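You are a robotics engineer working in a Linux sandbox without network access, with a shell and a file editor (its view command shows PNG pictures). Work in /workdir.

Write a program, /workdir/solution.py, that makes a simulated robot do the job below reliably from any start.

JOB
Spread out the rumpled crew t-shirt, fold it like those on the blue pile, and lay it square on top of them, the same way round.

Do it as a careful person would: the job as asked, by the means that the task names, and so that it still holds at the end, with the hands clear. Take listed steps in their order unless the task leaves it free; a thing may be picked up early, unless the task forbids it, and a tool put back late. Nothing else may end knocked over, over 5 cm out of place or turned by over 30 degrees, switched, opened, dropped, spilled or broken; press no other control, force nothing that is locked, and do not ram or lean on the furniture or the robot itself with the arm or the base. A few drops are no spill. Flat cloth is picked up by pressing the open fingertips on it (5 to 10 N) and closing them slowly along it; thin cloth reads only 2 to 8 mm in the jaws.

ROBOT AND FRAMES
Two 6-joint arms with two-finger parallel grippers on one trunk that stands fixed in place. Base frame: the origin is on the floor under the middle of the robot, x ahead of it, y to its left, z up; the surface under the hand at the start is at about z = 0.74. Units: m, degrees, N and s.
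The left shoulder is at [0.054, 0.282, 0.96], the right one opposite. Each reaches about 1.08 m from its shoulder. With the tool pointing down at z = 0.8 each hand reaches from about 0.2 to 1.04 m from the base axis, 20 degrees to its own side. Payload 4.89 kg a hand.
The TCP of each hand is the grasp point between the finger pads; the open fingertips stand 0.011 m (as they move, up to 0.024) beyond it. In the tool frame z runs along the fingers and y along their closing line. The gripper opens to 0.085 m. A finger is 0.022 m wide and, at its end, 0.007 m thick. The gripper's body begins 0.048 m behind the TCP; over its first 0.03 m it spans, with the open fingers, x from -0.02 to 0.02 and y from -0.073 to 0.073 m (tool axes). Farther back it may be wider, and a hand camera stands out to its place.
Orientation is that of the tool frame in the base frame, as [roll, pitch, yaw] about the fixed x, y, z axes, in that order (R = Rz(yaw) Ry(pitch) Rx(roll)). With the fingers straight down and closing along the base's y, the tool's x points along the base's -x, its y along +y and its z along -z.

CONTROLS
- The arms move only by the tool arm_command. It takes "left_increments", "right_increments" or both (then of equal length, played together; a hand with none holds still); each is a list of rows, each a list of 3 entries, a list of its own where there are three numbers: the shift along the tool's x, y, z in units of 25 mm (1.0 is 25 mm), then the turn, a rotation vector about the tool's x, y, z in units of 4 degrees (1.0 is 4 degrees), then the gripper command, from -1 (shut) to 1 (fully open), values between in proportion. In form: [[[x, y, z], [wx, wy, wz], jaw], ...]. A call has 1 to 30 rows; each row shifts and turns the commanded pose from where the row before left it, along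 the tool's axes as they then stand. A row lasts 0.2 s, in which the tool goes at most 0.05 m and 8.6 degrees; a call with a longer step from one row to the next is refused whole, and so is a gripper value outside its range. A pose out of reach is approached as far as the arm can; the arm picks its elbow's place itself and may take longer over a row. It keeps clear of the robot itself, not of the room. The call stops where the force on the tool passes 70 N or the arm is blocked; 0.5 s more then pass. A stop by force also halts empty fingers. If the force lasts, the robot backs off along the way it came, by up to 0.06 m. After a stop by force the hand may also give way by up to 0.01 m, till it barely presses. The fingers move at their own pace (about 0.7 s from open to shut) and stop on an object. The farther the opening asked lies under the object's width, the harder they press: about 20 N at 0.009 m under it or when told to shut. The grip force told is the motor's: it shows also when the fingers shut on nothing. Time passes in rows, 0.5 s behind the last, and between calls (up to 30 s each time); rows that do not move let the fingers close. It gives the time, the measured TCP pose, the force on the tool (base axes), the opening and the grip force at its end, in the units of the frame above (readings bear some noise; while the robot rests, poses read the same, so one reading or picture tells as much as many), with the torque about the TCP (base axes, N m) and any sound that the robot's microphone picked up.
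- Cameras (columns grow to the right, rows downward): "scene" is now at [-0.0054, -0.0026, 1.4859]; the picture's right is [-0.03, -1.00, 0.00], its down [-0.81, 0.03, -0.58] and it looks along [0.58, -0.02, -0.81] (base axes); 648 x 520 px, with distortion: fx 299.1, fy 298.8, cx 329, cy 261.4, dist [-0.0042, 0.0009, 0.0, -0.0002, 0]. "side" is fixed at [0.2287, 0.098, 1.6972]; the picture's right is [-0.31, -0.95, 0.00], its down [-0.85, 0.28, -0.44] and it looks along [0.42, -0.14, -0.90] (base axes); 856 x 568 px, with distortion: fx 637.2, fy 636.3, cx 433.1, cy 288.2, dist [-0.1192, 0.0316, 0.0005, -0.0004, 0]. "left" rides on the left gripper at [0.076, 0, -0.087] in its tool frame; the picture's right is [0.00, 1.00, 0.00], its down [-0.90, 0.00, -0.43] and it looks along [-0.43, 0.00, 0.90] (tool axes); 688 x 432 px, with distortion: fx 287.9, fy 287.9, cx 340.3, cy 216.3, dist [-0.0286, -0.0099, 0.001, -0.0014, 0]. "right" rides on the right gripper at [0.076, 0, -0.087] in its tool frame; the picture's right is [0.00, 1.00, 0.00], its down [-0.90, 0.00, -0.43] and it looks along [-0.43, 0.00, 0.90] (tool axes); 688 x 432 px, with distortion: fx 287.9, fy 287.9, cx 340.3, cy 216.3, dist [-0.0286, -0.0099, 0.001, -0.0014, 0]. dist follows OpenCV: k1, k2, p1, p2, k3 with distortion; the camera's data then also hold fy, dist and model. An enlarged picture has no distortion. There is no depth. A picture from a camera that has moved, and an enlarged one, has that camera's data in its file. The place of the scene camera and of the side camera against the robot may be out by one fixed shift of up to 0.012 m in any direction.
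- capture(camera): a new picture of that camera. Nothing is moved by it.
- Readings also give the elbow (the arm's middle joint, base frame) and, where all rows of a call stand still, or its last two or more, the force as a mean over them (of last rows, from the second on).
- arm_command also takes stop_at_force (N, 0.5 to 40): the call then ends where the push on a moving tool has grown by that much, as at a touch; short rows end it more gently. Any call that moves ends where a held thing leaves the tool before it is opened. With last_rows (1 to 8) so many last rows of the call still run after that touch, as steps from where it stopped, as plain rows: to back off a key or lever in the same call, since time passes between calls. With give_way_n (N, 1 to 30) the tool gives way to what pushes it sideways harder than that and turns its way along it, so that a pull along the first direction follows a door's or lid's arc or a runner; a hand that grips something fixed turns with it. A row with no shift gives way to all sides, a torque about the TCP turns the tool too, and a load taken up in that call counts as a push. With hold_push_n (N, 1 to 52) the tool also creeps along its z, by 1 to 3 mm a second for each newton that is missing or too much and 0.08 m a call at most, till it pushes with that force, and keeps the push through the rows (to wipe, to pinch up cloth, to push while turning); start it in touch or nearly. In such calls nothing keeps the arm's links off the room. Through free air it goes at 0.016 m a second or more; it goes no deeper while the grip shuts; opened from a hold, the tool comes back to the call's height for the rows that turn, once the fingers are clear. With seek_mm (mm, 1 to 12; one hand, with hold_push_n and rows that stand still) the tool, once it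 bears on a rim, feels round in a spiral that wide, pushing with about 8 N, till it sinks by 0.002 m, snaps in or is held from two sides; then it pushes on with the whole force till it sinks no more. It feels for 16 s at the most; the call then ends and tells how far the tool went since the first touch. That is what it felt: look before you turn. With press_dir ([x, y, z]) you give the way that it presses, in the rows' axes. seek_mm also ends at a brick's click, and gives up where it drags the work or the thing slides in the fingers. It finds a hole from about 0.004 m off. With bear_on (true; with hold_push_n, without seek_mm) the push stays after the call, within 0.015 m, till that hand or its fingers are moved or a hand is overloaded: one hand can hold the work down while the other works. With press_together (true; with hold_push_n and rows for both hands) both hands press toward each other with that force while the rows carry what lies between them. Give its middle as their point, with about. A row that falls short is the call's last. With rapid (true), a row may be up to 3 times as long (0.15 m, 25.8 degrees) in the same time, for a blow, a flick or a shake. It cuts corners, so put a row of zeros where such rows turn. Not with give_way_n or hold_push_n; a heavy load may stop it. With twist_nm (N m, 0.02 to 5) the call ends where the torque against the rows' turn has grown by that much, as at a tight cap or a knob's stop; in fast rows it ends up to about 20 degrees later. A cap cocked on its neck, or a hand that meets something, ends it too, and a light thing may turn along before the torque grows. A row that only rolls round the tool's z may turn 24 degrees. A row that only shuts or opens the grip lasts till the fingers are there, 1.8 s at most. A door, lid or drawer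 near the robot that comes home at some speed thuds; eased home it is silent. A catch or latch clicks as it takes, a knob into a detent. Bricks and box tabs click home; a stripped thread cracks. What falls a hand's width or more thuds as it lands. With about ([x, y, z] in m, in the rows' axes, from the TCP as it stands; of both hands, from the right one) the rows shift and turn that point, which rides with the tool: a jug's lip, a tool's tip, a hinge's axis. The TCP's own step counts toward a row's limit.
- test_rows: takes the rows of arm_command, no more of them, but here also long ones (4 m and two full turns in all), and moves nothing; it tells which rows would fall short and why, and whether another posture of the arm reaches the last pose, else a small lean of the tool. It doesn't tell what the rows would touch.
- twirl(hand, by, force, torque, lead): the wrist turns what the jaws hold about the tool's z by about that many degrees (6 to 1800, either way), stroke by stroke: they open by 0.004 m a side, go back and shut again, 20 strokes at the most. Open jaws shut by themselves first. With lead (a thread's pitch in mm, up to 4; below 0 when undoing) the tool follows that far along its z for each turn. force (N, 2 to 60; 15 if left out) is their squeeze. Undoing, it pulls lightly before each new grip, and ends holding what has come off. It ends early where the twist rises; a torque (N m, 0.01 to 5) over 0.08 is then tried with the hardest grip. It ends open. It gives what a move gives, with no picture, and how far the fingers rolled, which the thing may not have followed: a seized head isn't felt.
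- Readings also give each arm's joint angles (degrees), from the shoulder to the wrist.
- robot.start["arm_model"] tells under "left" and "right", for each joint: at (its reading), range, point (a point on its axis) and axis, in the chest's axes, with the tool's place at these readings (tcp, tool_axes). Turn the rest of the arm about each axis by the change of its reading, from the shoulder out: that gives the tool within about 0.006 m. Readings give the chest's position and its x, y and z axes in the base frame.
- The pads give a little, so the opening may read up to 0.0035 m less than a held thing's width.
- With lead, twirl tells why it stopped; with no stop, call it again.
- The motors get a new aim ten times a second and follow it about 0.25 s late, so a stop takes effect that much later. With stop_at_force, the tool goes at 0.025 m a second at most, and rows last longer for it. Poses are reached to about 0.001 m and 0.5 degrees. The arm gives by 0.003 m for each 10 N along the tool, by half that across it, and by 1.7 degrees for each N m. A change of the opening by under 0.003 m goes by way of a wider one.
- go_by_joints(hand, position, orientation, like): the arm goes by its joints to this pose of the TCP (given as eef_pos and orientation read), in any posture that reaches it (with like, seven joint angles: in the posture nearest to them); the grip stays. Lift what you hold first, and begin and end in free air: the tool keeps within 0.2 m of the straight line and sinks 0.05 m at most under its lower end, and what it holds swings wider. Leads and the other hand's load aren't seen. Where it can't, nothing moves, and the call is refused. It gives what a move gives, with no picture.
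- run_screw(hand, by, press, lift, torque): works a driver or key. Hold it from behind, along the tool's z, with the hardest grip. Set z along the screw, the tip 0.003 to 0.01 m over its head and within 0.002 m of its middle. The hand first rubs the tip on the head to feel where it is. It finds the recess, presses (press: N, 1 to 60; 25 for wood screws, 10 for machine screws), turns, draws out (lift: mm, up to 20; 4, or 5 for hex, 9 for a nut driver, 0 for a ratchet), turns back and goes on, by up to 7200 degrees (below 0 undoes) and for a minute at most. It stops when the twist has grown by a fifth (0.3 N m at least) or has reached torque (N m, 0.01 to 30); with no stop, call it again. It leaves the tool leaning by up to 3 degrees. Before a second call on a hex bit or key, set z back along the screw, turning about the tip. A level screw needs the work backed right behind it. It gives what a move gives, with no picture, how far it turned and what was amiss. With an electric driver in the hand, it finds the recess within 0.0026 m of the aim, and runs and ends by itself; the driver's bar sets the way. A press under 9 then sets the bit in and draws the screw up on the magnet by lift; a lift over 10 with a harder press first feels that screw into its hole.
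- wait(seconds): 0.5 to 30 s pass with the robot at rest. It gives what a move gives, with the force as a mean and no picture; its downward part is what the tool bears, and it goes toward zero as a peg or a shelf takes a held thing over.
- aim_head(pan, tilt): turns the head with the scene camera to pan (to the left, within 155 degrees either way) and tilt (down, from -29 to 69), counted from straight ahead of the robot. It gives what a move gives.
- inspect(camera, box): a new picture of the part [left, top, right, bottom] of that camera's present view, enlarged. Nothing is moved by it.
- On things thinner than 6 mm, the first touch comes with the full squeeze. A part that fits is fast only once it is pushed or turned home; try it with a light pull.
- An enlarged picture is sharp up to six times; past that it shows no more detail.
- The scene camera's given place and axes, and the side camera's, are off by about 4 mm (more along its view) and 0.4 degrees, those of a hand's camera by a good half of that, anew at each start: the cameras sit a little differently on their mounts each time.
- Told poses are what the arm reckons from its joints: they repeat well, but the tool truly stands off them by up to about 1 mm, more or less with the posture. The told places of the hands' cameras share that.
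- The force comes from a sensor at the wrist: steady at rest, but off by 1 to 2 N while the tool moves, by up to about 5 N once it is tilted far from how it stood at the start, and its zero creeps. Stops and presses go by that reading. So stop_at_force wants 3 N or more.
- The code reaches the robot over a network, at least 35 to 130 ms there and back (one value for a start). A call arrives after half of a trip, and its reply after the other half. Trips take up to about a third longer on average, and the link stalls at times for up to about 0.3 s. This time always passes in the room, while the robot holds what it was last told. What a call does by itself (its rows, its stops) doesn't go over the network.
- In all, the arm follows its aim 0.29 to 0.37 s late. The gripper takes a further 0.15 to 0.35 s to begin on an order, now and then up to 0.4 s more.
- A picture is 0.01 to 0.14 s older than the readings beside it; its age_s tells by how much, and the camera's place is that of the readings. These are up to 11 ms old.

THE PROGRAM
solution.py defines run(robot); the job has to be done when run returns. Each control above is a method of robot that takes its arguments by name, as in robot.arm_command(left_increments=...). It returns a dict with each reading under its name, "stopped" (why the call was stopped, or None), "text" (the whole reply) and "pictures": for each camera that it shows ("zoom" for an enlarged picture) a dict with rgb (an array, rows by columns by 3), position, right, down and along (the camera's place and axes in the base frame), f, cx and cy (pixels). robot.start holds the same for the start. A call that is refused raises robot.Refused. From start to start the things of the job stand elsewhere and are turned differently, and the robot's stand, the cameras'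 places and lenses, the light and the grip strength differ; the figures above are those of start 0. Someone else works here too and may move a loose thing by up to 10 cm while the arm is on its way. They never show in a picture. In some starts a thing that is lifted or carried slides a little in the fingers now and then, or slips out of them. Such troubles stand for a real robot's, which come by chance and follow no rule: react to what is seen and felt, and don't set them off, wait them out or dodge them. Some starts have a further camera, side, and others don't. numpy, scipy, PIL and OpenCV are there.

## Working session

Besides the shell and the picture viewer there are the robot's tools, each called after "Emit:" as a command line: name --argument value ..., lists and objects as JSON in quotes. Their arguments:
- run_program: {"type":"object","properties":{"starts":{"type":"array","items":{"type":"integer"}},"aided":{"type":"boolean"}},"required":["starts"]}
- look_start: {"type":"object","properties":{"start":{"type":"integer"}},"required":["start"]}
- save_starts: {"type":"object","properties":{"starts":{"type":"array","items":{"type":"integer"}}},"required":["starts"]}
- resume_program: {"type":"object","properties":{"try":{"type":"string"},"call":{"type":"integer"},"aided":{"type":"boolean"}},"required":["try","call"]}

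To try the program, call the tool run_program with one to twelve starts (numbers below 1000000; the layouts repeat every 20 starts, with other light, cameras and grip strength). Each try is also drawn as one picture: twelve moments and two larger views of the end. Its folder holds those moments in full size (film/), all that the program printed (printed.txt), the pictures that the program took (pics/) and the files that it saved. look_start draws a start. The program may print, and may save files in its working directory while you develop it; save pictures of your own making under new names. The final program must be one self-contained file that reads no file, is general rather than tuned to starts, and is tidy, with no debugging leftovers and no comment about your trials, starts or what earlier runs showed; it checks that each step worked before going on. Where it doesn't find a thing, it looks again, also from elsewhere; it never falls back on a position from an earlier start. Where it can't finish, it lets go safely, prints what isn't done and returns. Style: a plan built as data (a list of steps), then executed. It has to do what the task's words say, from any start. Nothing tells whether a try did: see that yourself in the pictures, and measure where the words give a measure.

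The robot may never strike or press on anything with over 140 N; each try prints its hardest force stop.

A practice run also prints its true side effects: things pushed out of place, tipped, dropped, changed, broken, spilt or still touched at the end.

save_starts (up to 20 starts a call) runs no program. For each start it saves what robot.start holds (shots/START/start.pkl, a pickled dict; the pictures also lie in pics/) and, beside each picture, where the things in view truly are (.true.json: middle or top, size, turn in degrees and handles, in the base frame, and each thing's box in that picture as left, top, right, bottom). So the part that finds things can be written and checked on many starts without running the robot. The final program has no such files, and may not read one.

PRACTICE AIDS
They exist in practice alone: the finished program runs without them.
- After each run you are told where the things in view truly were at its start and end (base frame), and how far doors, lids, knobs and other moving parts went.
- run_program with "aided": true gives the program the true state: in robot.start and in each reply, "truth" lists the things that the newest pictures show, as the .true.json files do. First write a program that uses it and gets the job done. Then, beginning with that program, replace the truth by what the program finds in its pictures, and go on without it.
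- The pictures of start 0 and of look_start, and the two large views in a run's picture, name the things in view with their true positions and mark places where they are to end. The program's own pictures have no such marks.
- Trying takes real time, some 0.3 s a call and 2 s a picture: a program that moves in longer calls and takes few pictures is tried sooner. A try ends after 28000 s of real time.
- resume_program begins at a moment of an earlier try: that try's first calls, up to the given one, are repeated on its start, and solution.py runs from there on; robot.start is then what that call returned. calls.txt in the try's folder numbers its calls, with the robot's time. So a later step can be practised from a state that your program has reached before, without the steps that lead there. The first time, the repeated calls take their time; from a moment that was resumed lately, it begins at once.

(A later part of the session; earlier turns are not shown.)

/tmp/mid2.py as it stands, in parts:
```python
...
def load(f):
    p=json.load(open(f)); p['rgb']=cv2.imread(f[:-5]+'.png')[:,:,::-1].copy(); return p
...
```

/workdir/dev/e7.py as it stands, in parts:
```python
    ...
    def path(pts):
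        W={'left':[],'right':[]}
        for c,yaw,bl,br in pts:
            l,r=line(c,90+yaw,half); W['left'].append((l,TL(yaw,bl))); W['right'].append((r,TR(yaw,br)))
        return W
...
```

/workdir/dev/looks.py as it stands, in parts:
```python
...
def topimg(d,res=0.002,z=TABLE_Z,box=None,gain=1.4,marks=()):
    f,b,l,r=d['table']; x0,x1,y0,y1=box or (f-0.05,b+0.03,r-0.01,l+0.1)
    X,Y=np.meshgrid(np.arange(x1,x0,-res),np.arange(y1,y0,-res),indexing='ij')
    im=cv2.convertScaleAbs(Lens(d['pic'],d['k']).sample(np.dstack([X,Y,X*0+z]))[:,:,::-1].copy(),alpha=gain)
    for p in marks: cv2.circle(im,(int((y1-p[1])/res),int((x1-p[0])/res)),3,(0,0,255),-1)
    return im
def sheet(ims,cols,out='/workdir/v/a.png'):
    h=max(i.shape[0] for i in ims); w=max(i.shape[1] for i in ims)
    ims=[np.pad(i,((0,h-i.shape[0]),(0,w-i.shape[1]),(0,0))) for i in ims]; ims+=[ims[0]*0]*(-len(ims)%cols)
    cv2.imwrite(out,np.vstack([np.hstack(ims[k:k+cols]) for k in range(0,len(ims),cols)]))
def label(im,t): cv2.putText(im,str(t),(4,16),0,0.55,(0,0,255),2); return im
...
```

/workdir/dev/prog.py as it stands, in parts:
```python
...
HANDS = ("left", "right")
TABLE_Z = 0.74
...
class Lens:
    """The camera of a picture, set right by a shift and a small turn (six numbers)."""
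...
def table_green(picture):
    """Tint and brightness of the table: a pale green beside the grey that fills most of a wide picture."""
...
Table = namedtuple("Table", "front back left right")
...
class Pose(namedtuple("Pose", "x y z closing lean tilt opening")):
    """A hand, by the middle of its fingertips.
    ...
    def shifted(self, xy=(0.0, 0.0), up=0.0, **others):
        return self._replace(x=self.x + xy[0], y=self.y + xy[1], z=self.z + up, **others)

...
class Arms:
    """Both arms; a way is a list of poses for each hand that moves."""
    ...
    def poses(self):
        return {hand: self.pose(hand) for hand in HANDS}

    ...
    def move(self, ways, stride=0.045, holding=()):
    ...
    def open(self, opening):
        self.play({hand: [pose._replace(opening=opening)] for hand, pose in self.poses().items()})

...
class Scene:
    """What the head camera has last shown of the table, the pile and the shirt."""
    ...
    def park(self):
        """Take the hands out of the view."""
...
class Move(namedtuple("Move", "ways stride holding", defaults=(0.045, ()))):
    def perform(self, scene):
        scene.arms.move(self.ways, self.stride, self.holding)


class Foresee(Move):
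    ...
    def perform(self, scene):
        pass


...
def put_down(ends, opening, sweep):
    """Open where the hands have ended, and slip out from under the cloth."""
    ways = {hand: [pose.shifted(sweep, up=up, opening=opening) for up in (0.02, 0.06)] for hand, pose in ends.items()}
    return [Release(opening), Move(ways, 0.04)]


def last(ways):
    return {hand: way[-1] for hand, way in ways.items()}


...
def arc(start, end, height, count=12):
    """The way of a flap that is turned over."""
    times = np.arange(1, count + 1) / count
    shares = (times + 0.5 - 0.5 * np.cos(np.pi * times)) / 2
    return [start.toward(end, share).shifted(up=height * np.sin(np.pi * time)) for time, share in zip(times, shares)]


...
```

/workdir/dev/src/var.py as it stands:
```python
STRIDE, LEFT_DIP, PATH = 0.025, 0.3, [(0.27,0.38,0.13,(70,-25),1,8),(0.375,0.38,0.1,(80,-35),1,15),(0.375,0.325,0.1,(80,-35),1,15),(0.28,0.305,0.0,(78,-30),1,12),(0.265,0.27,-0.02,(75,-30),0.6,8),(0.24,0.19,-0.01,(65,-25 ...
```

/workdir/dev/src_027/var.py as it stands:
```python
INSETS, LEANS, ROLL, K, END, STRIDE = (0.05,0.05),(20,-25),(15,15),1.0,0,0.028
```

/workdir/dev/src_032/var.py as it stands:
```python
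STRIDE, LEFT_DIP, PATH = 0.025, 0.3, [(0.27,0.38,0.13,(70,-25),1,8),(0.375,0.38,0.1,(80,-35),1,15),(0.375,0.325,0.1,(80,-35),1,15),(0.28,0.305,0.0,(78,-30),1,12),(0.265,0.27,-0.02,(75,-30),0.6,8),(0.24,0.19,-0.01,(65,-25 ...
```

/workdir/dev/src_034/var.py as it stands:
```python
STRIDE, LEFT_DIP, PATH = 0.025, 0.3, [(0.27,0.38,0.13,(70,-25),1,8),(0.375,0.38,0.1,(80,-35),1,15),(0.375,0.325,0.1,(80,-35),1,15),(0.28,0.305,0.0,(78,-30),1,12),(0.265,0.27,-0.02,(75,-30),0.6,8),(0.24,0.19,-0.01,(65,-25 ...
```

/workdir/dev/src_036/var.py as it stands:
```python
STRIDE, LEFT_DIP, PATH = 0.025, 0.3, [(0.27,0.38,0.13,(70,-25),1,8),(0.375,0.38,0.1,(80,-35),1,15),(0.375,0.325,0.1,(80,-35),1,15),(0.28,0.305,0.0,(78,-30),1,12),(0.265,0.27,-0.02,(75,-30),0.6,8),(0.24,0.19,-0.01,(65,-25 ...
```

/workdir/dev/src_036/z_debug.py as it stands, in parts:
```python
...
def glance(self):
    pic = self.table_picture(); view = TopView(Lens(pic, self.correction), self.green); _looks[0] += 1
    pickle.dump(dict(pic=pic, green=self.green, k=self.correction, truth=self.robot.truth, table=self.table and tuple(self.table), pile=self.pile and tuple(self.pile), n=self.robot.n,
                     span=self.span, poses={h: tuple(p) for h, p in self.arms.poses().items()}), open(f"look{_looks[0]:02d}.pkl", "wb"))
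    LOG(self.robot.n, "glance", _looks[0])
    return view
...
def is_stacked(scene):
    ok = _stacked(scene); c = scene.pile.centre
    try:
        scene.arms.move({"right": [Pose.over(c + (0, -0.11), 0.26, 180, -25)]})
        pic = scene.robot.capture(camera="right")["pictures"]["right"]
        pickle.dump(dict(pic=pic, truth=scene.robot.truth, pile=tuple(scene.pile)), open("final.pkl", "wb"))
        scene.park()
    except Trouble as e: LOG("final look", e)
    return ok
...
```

View /workdir/v/a.png

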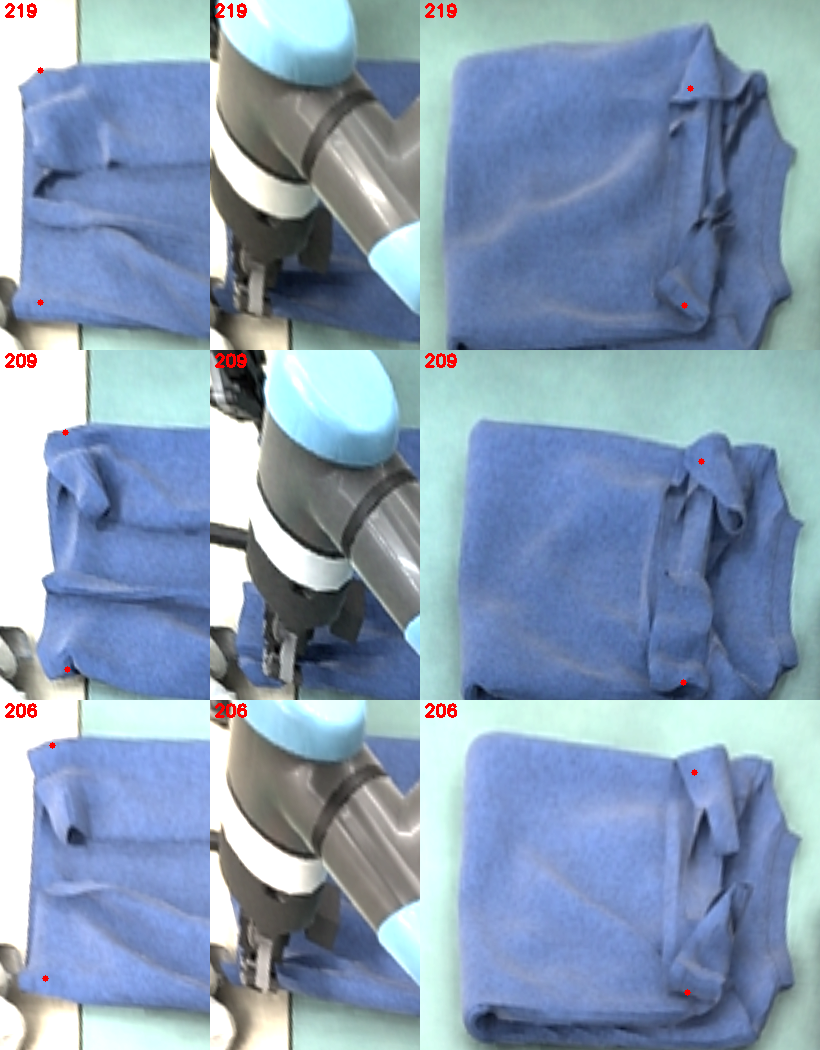

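```bash
cd /workdir/dev; sed -n 70,85p ../runs/036_start219/calls.txt | tr '\n' ';'; cat > src/x7.py <<'E'

def _run(robot):
    arms = Arms(robot); scene = Scene(robot, arms)
    arms.aim = {"left": Pose(0, 0, 0, 179, 0, 0, 0.0), "right": Pose(0, 0, 0, -1, 0, 0, 0.0)}
    scene.head = Lens(robot.capture(camera="scene")["pictures"]["scene"]); scene.green = table_green(scene.head.picture)
    scene.table = Table(0.30, 0.995, 0.388, -0.594)
    l, r = arms.poses().values(); l, r = l._replace(z=TABLE_Z + 0.002), r._replace(z=TABLE_Z + 0.002)
    ways = {"left": arc(l, l.shifted((-0.018, -0.559), up=0.022, lean=LEAN, tilt=TILT), 0.2), "right": arc(r, r.shifted((-0.004, -0.553), up=0.022), 0.2)}
    for h, sg, k in (("left", -1, BOW[0]), ("right", 1, BOW[1])):
        ways[h] = [p.shifted((sg * k * b, 0)) for p, b in zip(ways[h], PROFILE)]
    cuts = [0, *STOPS, 12]
    for a, b in zip(cuts, cuts[1:]):
        arms.move({h: w[a:b] for h, w in ways.items()}, 0.035, HANDS)
        if STOPS:
            robot.inspect(camera="scene", box=[230, 90, 430, 270]); robot.capture(camera="left")
    for act in put_down(last(ways), 0.03, np.array([0, -0.02])): act.perform(scene)
    scene.park(); scene.glance()
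E
echo "LEAN, TILT, BOW, STOPS, PROFILE = -25, 0, (0, 0), (8, 10, 11), (0, 0, 0, 0, 0, 0.2, 0.5, 0.8, 1, 1, 0.6, 0)" > src/var.py; ./build.sh z_debug.py x7.py var.py
```

```text
70 119.3 s inspect;71 119.5 s test_rows;72 123.0 s arm_command;73 126.4 s arm_command;74 126.5 s inspect;75 127.8 s arm_command;76 129.6 s arm_command;77 132.7 s arm_command;78 132.8 s inspect;79 136.0 s arm_command;80 139.2 s arm_command;81 140.5 s arm_command;82 141.8 s arm_command;83 145.5 s arm_command;84 145.6 s inspect;85 145.7 s test_rows;
```

Emit:
resume_program --try "036_start219" --call 77 --aided true

```text
start 219: the program ran to its end; ended at 150 s after 18 calls; force stops 0; side effects: none; picture: runs/039_start219/film.png
truly, at the start (base frame, m): blue t-shirt middle [0.555, 0.013, 0.754], its own corners (two of the hem, then the upper outer ends) [[0.803, -0.174, 0.745], [0.773, 0.223, 0.741], [0.423, 0.27, 0.746], [0.429, -0.192, 0.745]], the middle of its top edge [0.436, 0.029, 0.776], 44% lying open; folded blue t-shirt middle [0.532, -0.419, 0.769], turned -89.0 degrees; folded blue t-shirt middle [0.549, -0.414, 0.749], turned -91.0 degrees
truly, at the end (base frame, m): blue t-shirt middle [0.687, -0.045, 0.752], its own corners (two of the hem, then the upper outer ends) [[0.674, -0.172, 0.773], [0.759, -0.163, 0.756], [0.634, -0.101, 0.745], [0.734, -0.103, 0.755]], the middle of its top edge [0.688, -0.23, 0.742], 29% lying open; folded blue t-shirt middle [0.532, -0.419, 0.769], turned -89.0 degrees; folded blue t-shirt middle [0.549, -0.414, 0.749], turned -91.0 degrees; white wiping cloth middle [0.555, 0.529, 0.758], its own corners [[0.594, 0.447, 0.741], [0.517, 0.468, 0.742], [0.507, 0.527, 0.741], [0.59, 0.66, 0.742]], 30%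 lying open
```

```bash
cd /workdir; cat > /tmp/b7.py <<'E'
import sys; sys.path.insert(0,'/workdir/dev')
from looks import *
dd=sorted(glob.glob(f'/workdir/runs/{int(sys.argv[1]):03d}_start*'))[0]
zs=sorted(glob.glob(dd+'/pics/*_zoom.png')); ls=[f for f in sorted(glob.glob(dd+'/pics/*_left.png')) if '000_' not in f]
def rd(f,w): im=cv2.convertScaleAbs(cv2.imread(f),alpha=1.6); return cv2.resize(im,(w,int(im.shape[0]*w/im.shape[1])),interpolation=cv2.INTER_AREA)
d=pickle.load(open(dd+'/look01.pkl','rb'))
sheet([rd(f,400) for f in zs[-4:-1]]+[rd(f,400) for f in ls[-3:]]+[topimg(d,0.001,0.765,(0.53,0.88,-0.26,0.14),1.9)],3)
E
python /tmp/b7.py 39
```

```text
(no output)
```

View /workdir/v/a.png

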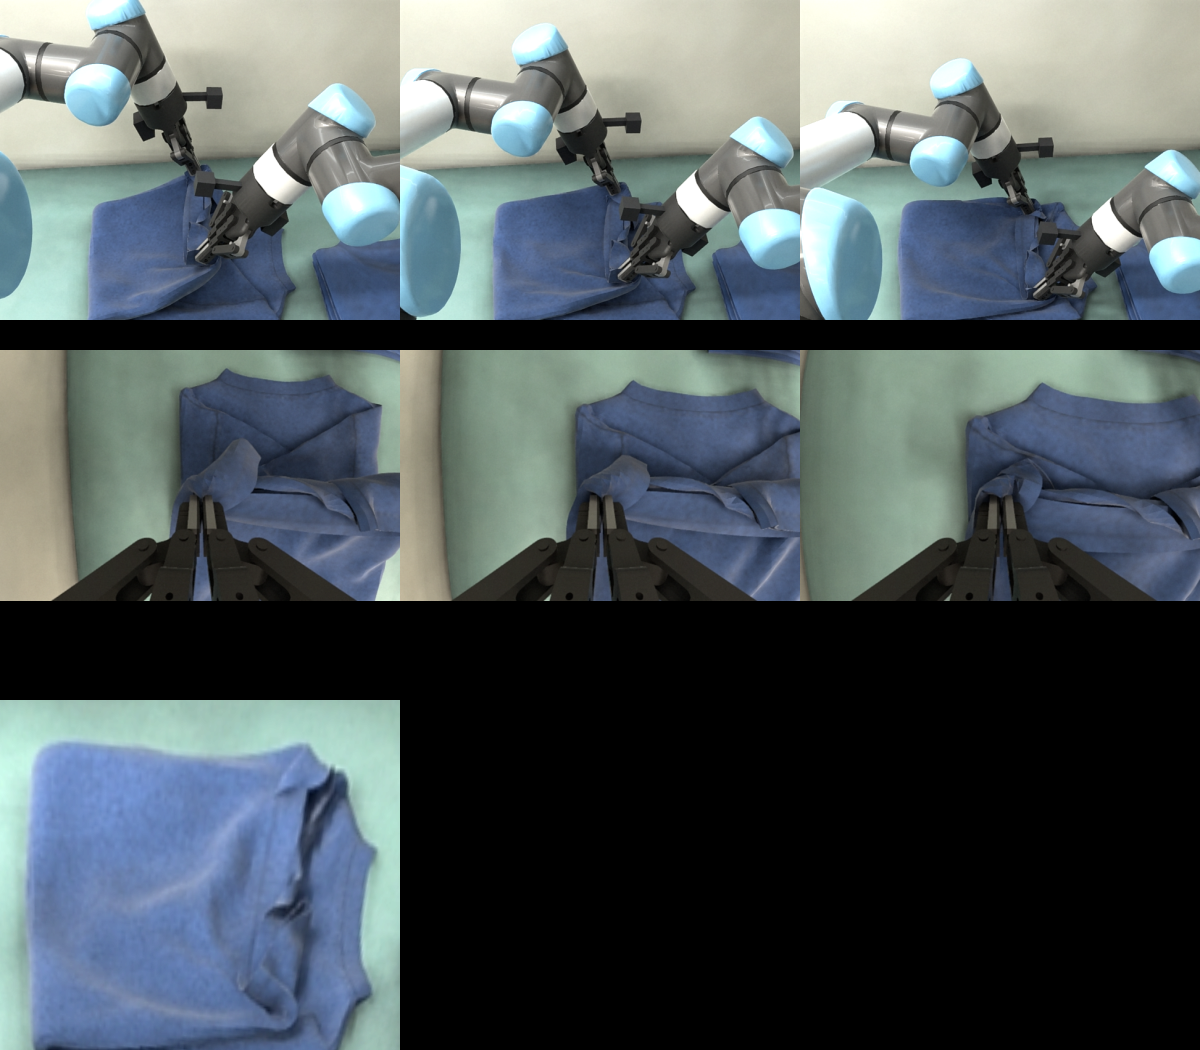

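```bash
cd /workdir/dev; echo "LEAN, TILT, BOW, STOPS, PROFILE = -25, 0, (0, 0), (), (0, 0, 0, 0, 0, 0.2, 0.5, 0.8, 1, 1, 0.6, 0)" > src/var.py; ./build.sh z_debug.py x7.py var.py
```

```text
(no output)
```

Emit:
resume_program --try "036_start219" --call 77 --aided true

```text
start 219: the program ran to its end; ended at 146 s after 7 calls; force stops 0; side effects: none; picture: runs/040_start219/film.png
truly, at the start (base frame, m): blue t-shirt middle [0.555, 0.013, 0.754], its own corners (two of the hem, then the upper outer ends) [[0.803, -0.174, 0.745], [0.773, 0.223, 0.741], [0.423, 0.27, 0.746], [0.429, -0.192, 0.745]], the middle of its top edge [0.436, 0.029, 0.776], 44% lying open; folded blue t-shirt middle [0.532, -0.419, 0.769], turned -89.0 degrees; folded blue t-shirt middle [0.549, -0.414, 0.749], turned -91.0 degrees
truly, at the end (base frame, m): blue t-shirt middle [0.688, -0.046, 0.752], its own corners (two of the hem, then the upper outer ends) [[0.67, -0.177, 0.773], [0.758, -0.161, 0.758], [0.634, -0.101, 0.745], [0.734, -0.103, 0.755]], the middle of its top edge [0.688, -0.23, 0.742], 29% lying open; folded blue t-shirt middle [0.532, -0.419, 0.769], turned -89.0 degrees; folded blue t-shirt middle [0.549, -0.414, 0.749], turned -91.0 degrees; white wiping cloth middle [0.555, 0.529, 0.758], its own corners [[0.594, 0.447, 0.741], [0.517, 0.468, 0.742], [0.507, 0.527, 0.741], [0.59, 0.66, 0.742]], 30% lying open
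```

```bash
cd /workdir/dev; echo "LEAN, TILT, BOW, STOPS, PROFILE = -25, 0, (0.03, 0), (), (0, 0, 0, 0, 0, 0.2, 0.5, 0.8, 1, 1, 0.6, 0)" > src/var.py; ./build.sh z_debug.py x7.py var.py
```

```text
(no output)
```

Emit:
resume_program --try "036_start219" --call 77 --aided true

```text
start 219: the program ran to its end; ended at 146 s after 7 calls; force stops 0; side effects: none; picture: runs/041_start219/film.png
truly, at the start (base frame, m): blue t-shirt middle [0.555, 0.013, 0.754], its own corners (two of the hem, then the upper outer ends) [[0.803, -0.174, 0.745], [0.773, 0.223, 0.741], [0.423, 0.27, 0.746], [0.429, -0.192, 0.745]], the middle of its top edge [0.436, 0.029, 0.776], 44% lying open; folded blue t-shirt middle [0.532, -0.419, 0.769], turned -89.0 degrees; folded blue t-shirt middle [0.549, -0.414, 0.749], turned -91.0 degrees
truly, at the end (base frame, m): blue t-shirt middle [0.687, -0.046, 0.752], its own corners (two of the hem, then the upper outer ends) [[0.674, -0.176, 0.761], [0.749, -0.163, 0.757], [0.634, -0.101, 0.745], [0.735, -0.102, 0.757]], the middle of its top edge [0.688, -0.228, 0.742], 29% lying open; folded blue t-shirt middle [0.532, -0.419, 0.769], turned -89.0 degrees; folded blue t-shirt middle [0.549, -0.414, 0.749], turned -91.0 degrees; white wiping cloth middle [0.555, 0.529, 0.758], its own corners [[0.594, 0.447, 0.741], [0.517, 0.468, 0.742], [0.507, 0.527, 0.741], [0.59, 0.66, 0.742]], 30% lying open
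```

```bash
cd /workdir/dev; echo "LEAN, TILT, BOW, STOPS, PROFILE = -25, 25, (0.0, 0), (), (0, 0, 0, 0, 0, 0.2, 0.5, 0.8, 1, 1, 0.6, 0)" > src/var.py; ./build.sh z_debug.py x7.py var.py
```

```text
(no output)
```

Emit:
resume_program --try "036_start219" --call 77 --aided true

```text
start 219: the program ran to its end; ended at 138 s after 3 calls; force stops 0; side effects: crew tee is still touched; picture: runs/042_start219/film.png
truly, at the start (base frame, m): blue t-shirt middle [0.555, 0.013, 0.754], its own corners (two of the hem, then the upper outer ends) [[0.803, -0.174, 0.745], [0.773, 0.223, 0.741], [0.423, 0.27, 0.746], [0.429, -0.192, 0.745]], the middle of its top edge [0.436, 0.029, 0.776], 44% lying open; folded blue t-shirt middle [0.532, -0.419, 0.769], turned -89.0 degrees; folded blue t-shirt middle [0.549, -0.414, 0.749], turned -91.0 degrees
truly, at the end (base frame, m): blue t-shirt middle [0.688, -0.02, 0.772], its own corners (two of the hem, then the upper outer ends) [[0.661, 0.003, 0.897], [0.745, -0.067, 0.874], [0.633, -0.097, 0.745], [0.732, -0.096, 0.761]], the middle of its top edge [0.686, -0.226, 0.742], 30% lying open; folded blue t-shirt middle [0.532, -0.419, 0.769], turned -89.0 degrees; folded blue t-shirt middle [0.549, -0.414, 0.749], turned -91.0 degrees
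EXC Trouble('the arms stopped: out of reach at row 6 (row 6: joint 3 at its end (1 is at the shoulder); short by 0.02 m and 1.0 degrees)')
```

```bash
cd /workdir; cat > /tmp/b8.py <<'E'
import sys; sys.path.insert(0,'/workdir/dev')
from looks import *
ims=[]
for r in sys.argv[1:]:
    dd=sorted(glob.glob(f'/workdir/runs/{int(r):03d}_start*'))[0]; d=pickle.load(open(dd+'/look01.pkl','rb'))
    ims.append(label(topimg(d,0.0011,0.765,(0.50,0.88,-0.26,0.14),1.9),r))
sheet(ims,3)
E
python /tmp/b8.py 40 41 42
```

```text
Traceback (most recent call last):
  File "/tmp/b8.py", line 5, in <module>
    dd=sorted(glob.glob(f'/workdir/runs/{int(r):03d}_start*'))[0]; d=pickle.load(open(dd+'/look01.pkl','rb'))
                                                                                 ~~~~^^^^^^^^^^^^^^^^^^^^^^^
FileNotFoundError: [Errno 2] No such file or directory: '/workdir/runs/042_start219/look01.pkl'
```

View /workdir/v/a.png

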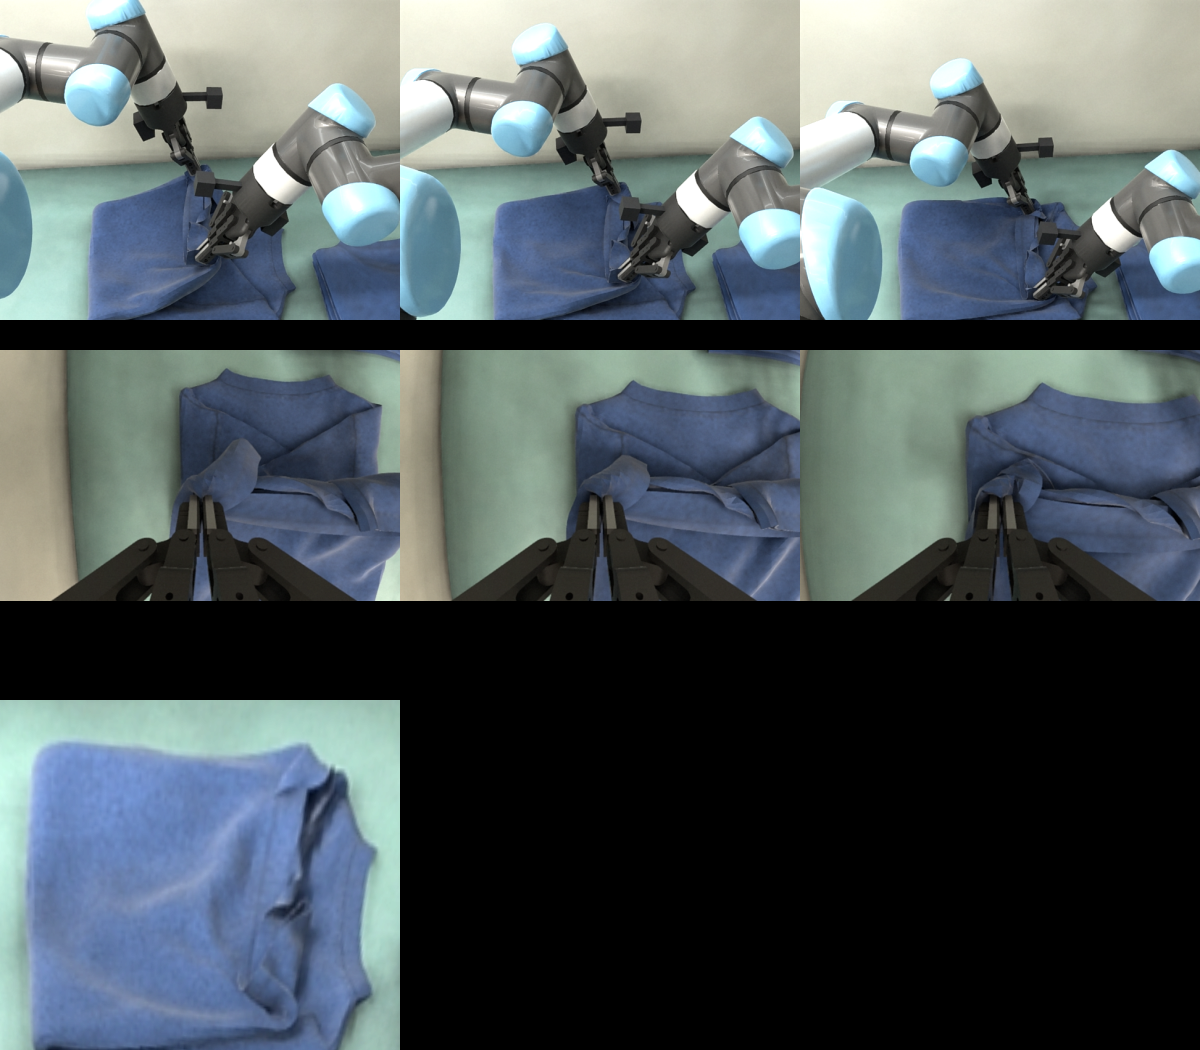

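```bash
cd /workdir/dev; ls; ls src; cat build.sh; cat src/var.py; cat src/x7.py; ls /workdir | tail -20; ls /workdir/tries 2>/dev/null | tail
```

```text
build.sh
cat.py
clear.py
e1.py
e10.py
e11.py
e2.py
e3.py
e4.py
e5.py
e6.py
e7.py
e8.py
e9.py
geo.py
kin.py
last.sh
lib.py
looks.py
mk.sh
mkvar.py
mont.py
prog.py
reach.py
reach2.py
src
src_017
src_027
src_032
src_034
src_036
tv.py
x2.sh
x3.sh
x4.sh
a_head.py
b_arms.py
c_scene.py
centres.py
d_steps.py
v1.py
var.py
x1.py
x2.py
x3.py
x4.py
x5.py
x6.py
x7.py
z_debug.py
#!/bin/bash
cd /workdir/dev/src
cat a_head.py b_arms.py c_scene.py d_steps.py > /workdir/dev/prog.py
cat /workdir/dev/prog.py "$@" > /workdir/solution.py
python -m pyflakes /workdir/dev/prog.py 2>/dev/null; python -c "import ast;ast.parse(open('/workdir/solution.py').read())"
LEAN, TILT, BOW, STOPS, PROFILE = -25, 25, (0.0, 0), (), (0, 0, 0, 0, 0, 0.2, 0.5, 0.8, 1, 1, 0.6, 0)

def _run(robot):
    arms = Arms(robot); scene = Scene(robot, arms)
    arms.aim = {"left": Pose(0, 0, 0, 179, 0, 0, 0.0), "right": Pose(0, 0, 0, -1, 0, 0, 0.0)}
    scene.head = Lens(robot.capture(camera="scene")["pictures"]["scene"]); scene.green = table_green(scene.head.picture)
    scene.table = Table(0.30, 0.995, 0.388, -0.594)
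    l, r = arms.poses().values(); l, r = l._replace(z=TABLE_Z + 0.002), r._replace(z=TABLE_Z + 0.002)
    ways = {"left": arc(l, l.shifted((-0.018, -0.559), up=0.022, lean=LEAN, tilt=TILT), 0.2), "right": arc(r, r.shifted((-0.004, -0.553), up=0.022), 0.2)}
    for h, sg, k in (("left", -1, BOW[0]), ("right", 1, BOW[1])):
        ways[h] = [p.shifted((sg * k * b, 0)) for p, b in zip(ways[h], PROFILE)]
    cuts = [0, *STOPS, 12]
    for a, b in zip(cuts, cuts[1:]):
        arms.move({h: w[a:b] for h, w in ways.items()}, 0.035, HANDS)
        if STOPS:
            robot.inspect(camera="scene", box=[230, 90, 430, 270]); robot.capture(camera="left")
    for act in put_down(last(ways), 0.03, np.array([0, -0.02])): act.perform(scene)
    scene.park(); scene.glance()
dev
pics
runs
shots
solution.py
start0
v
```

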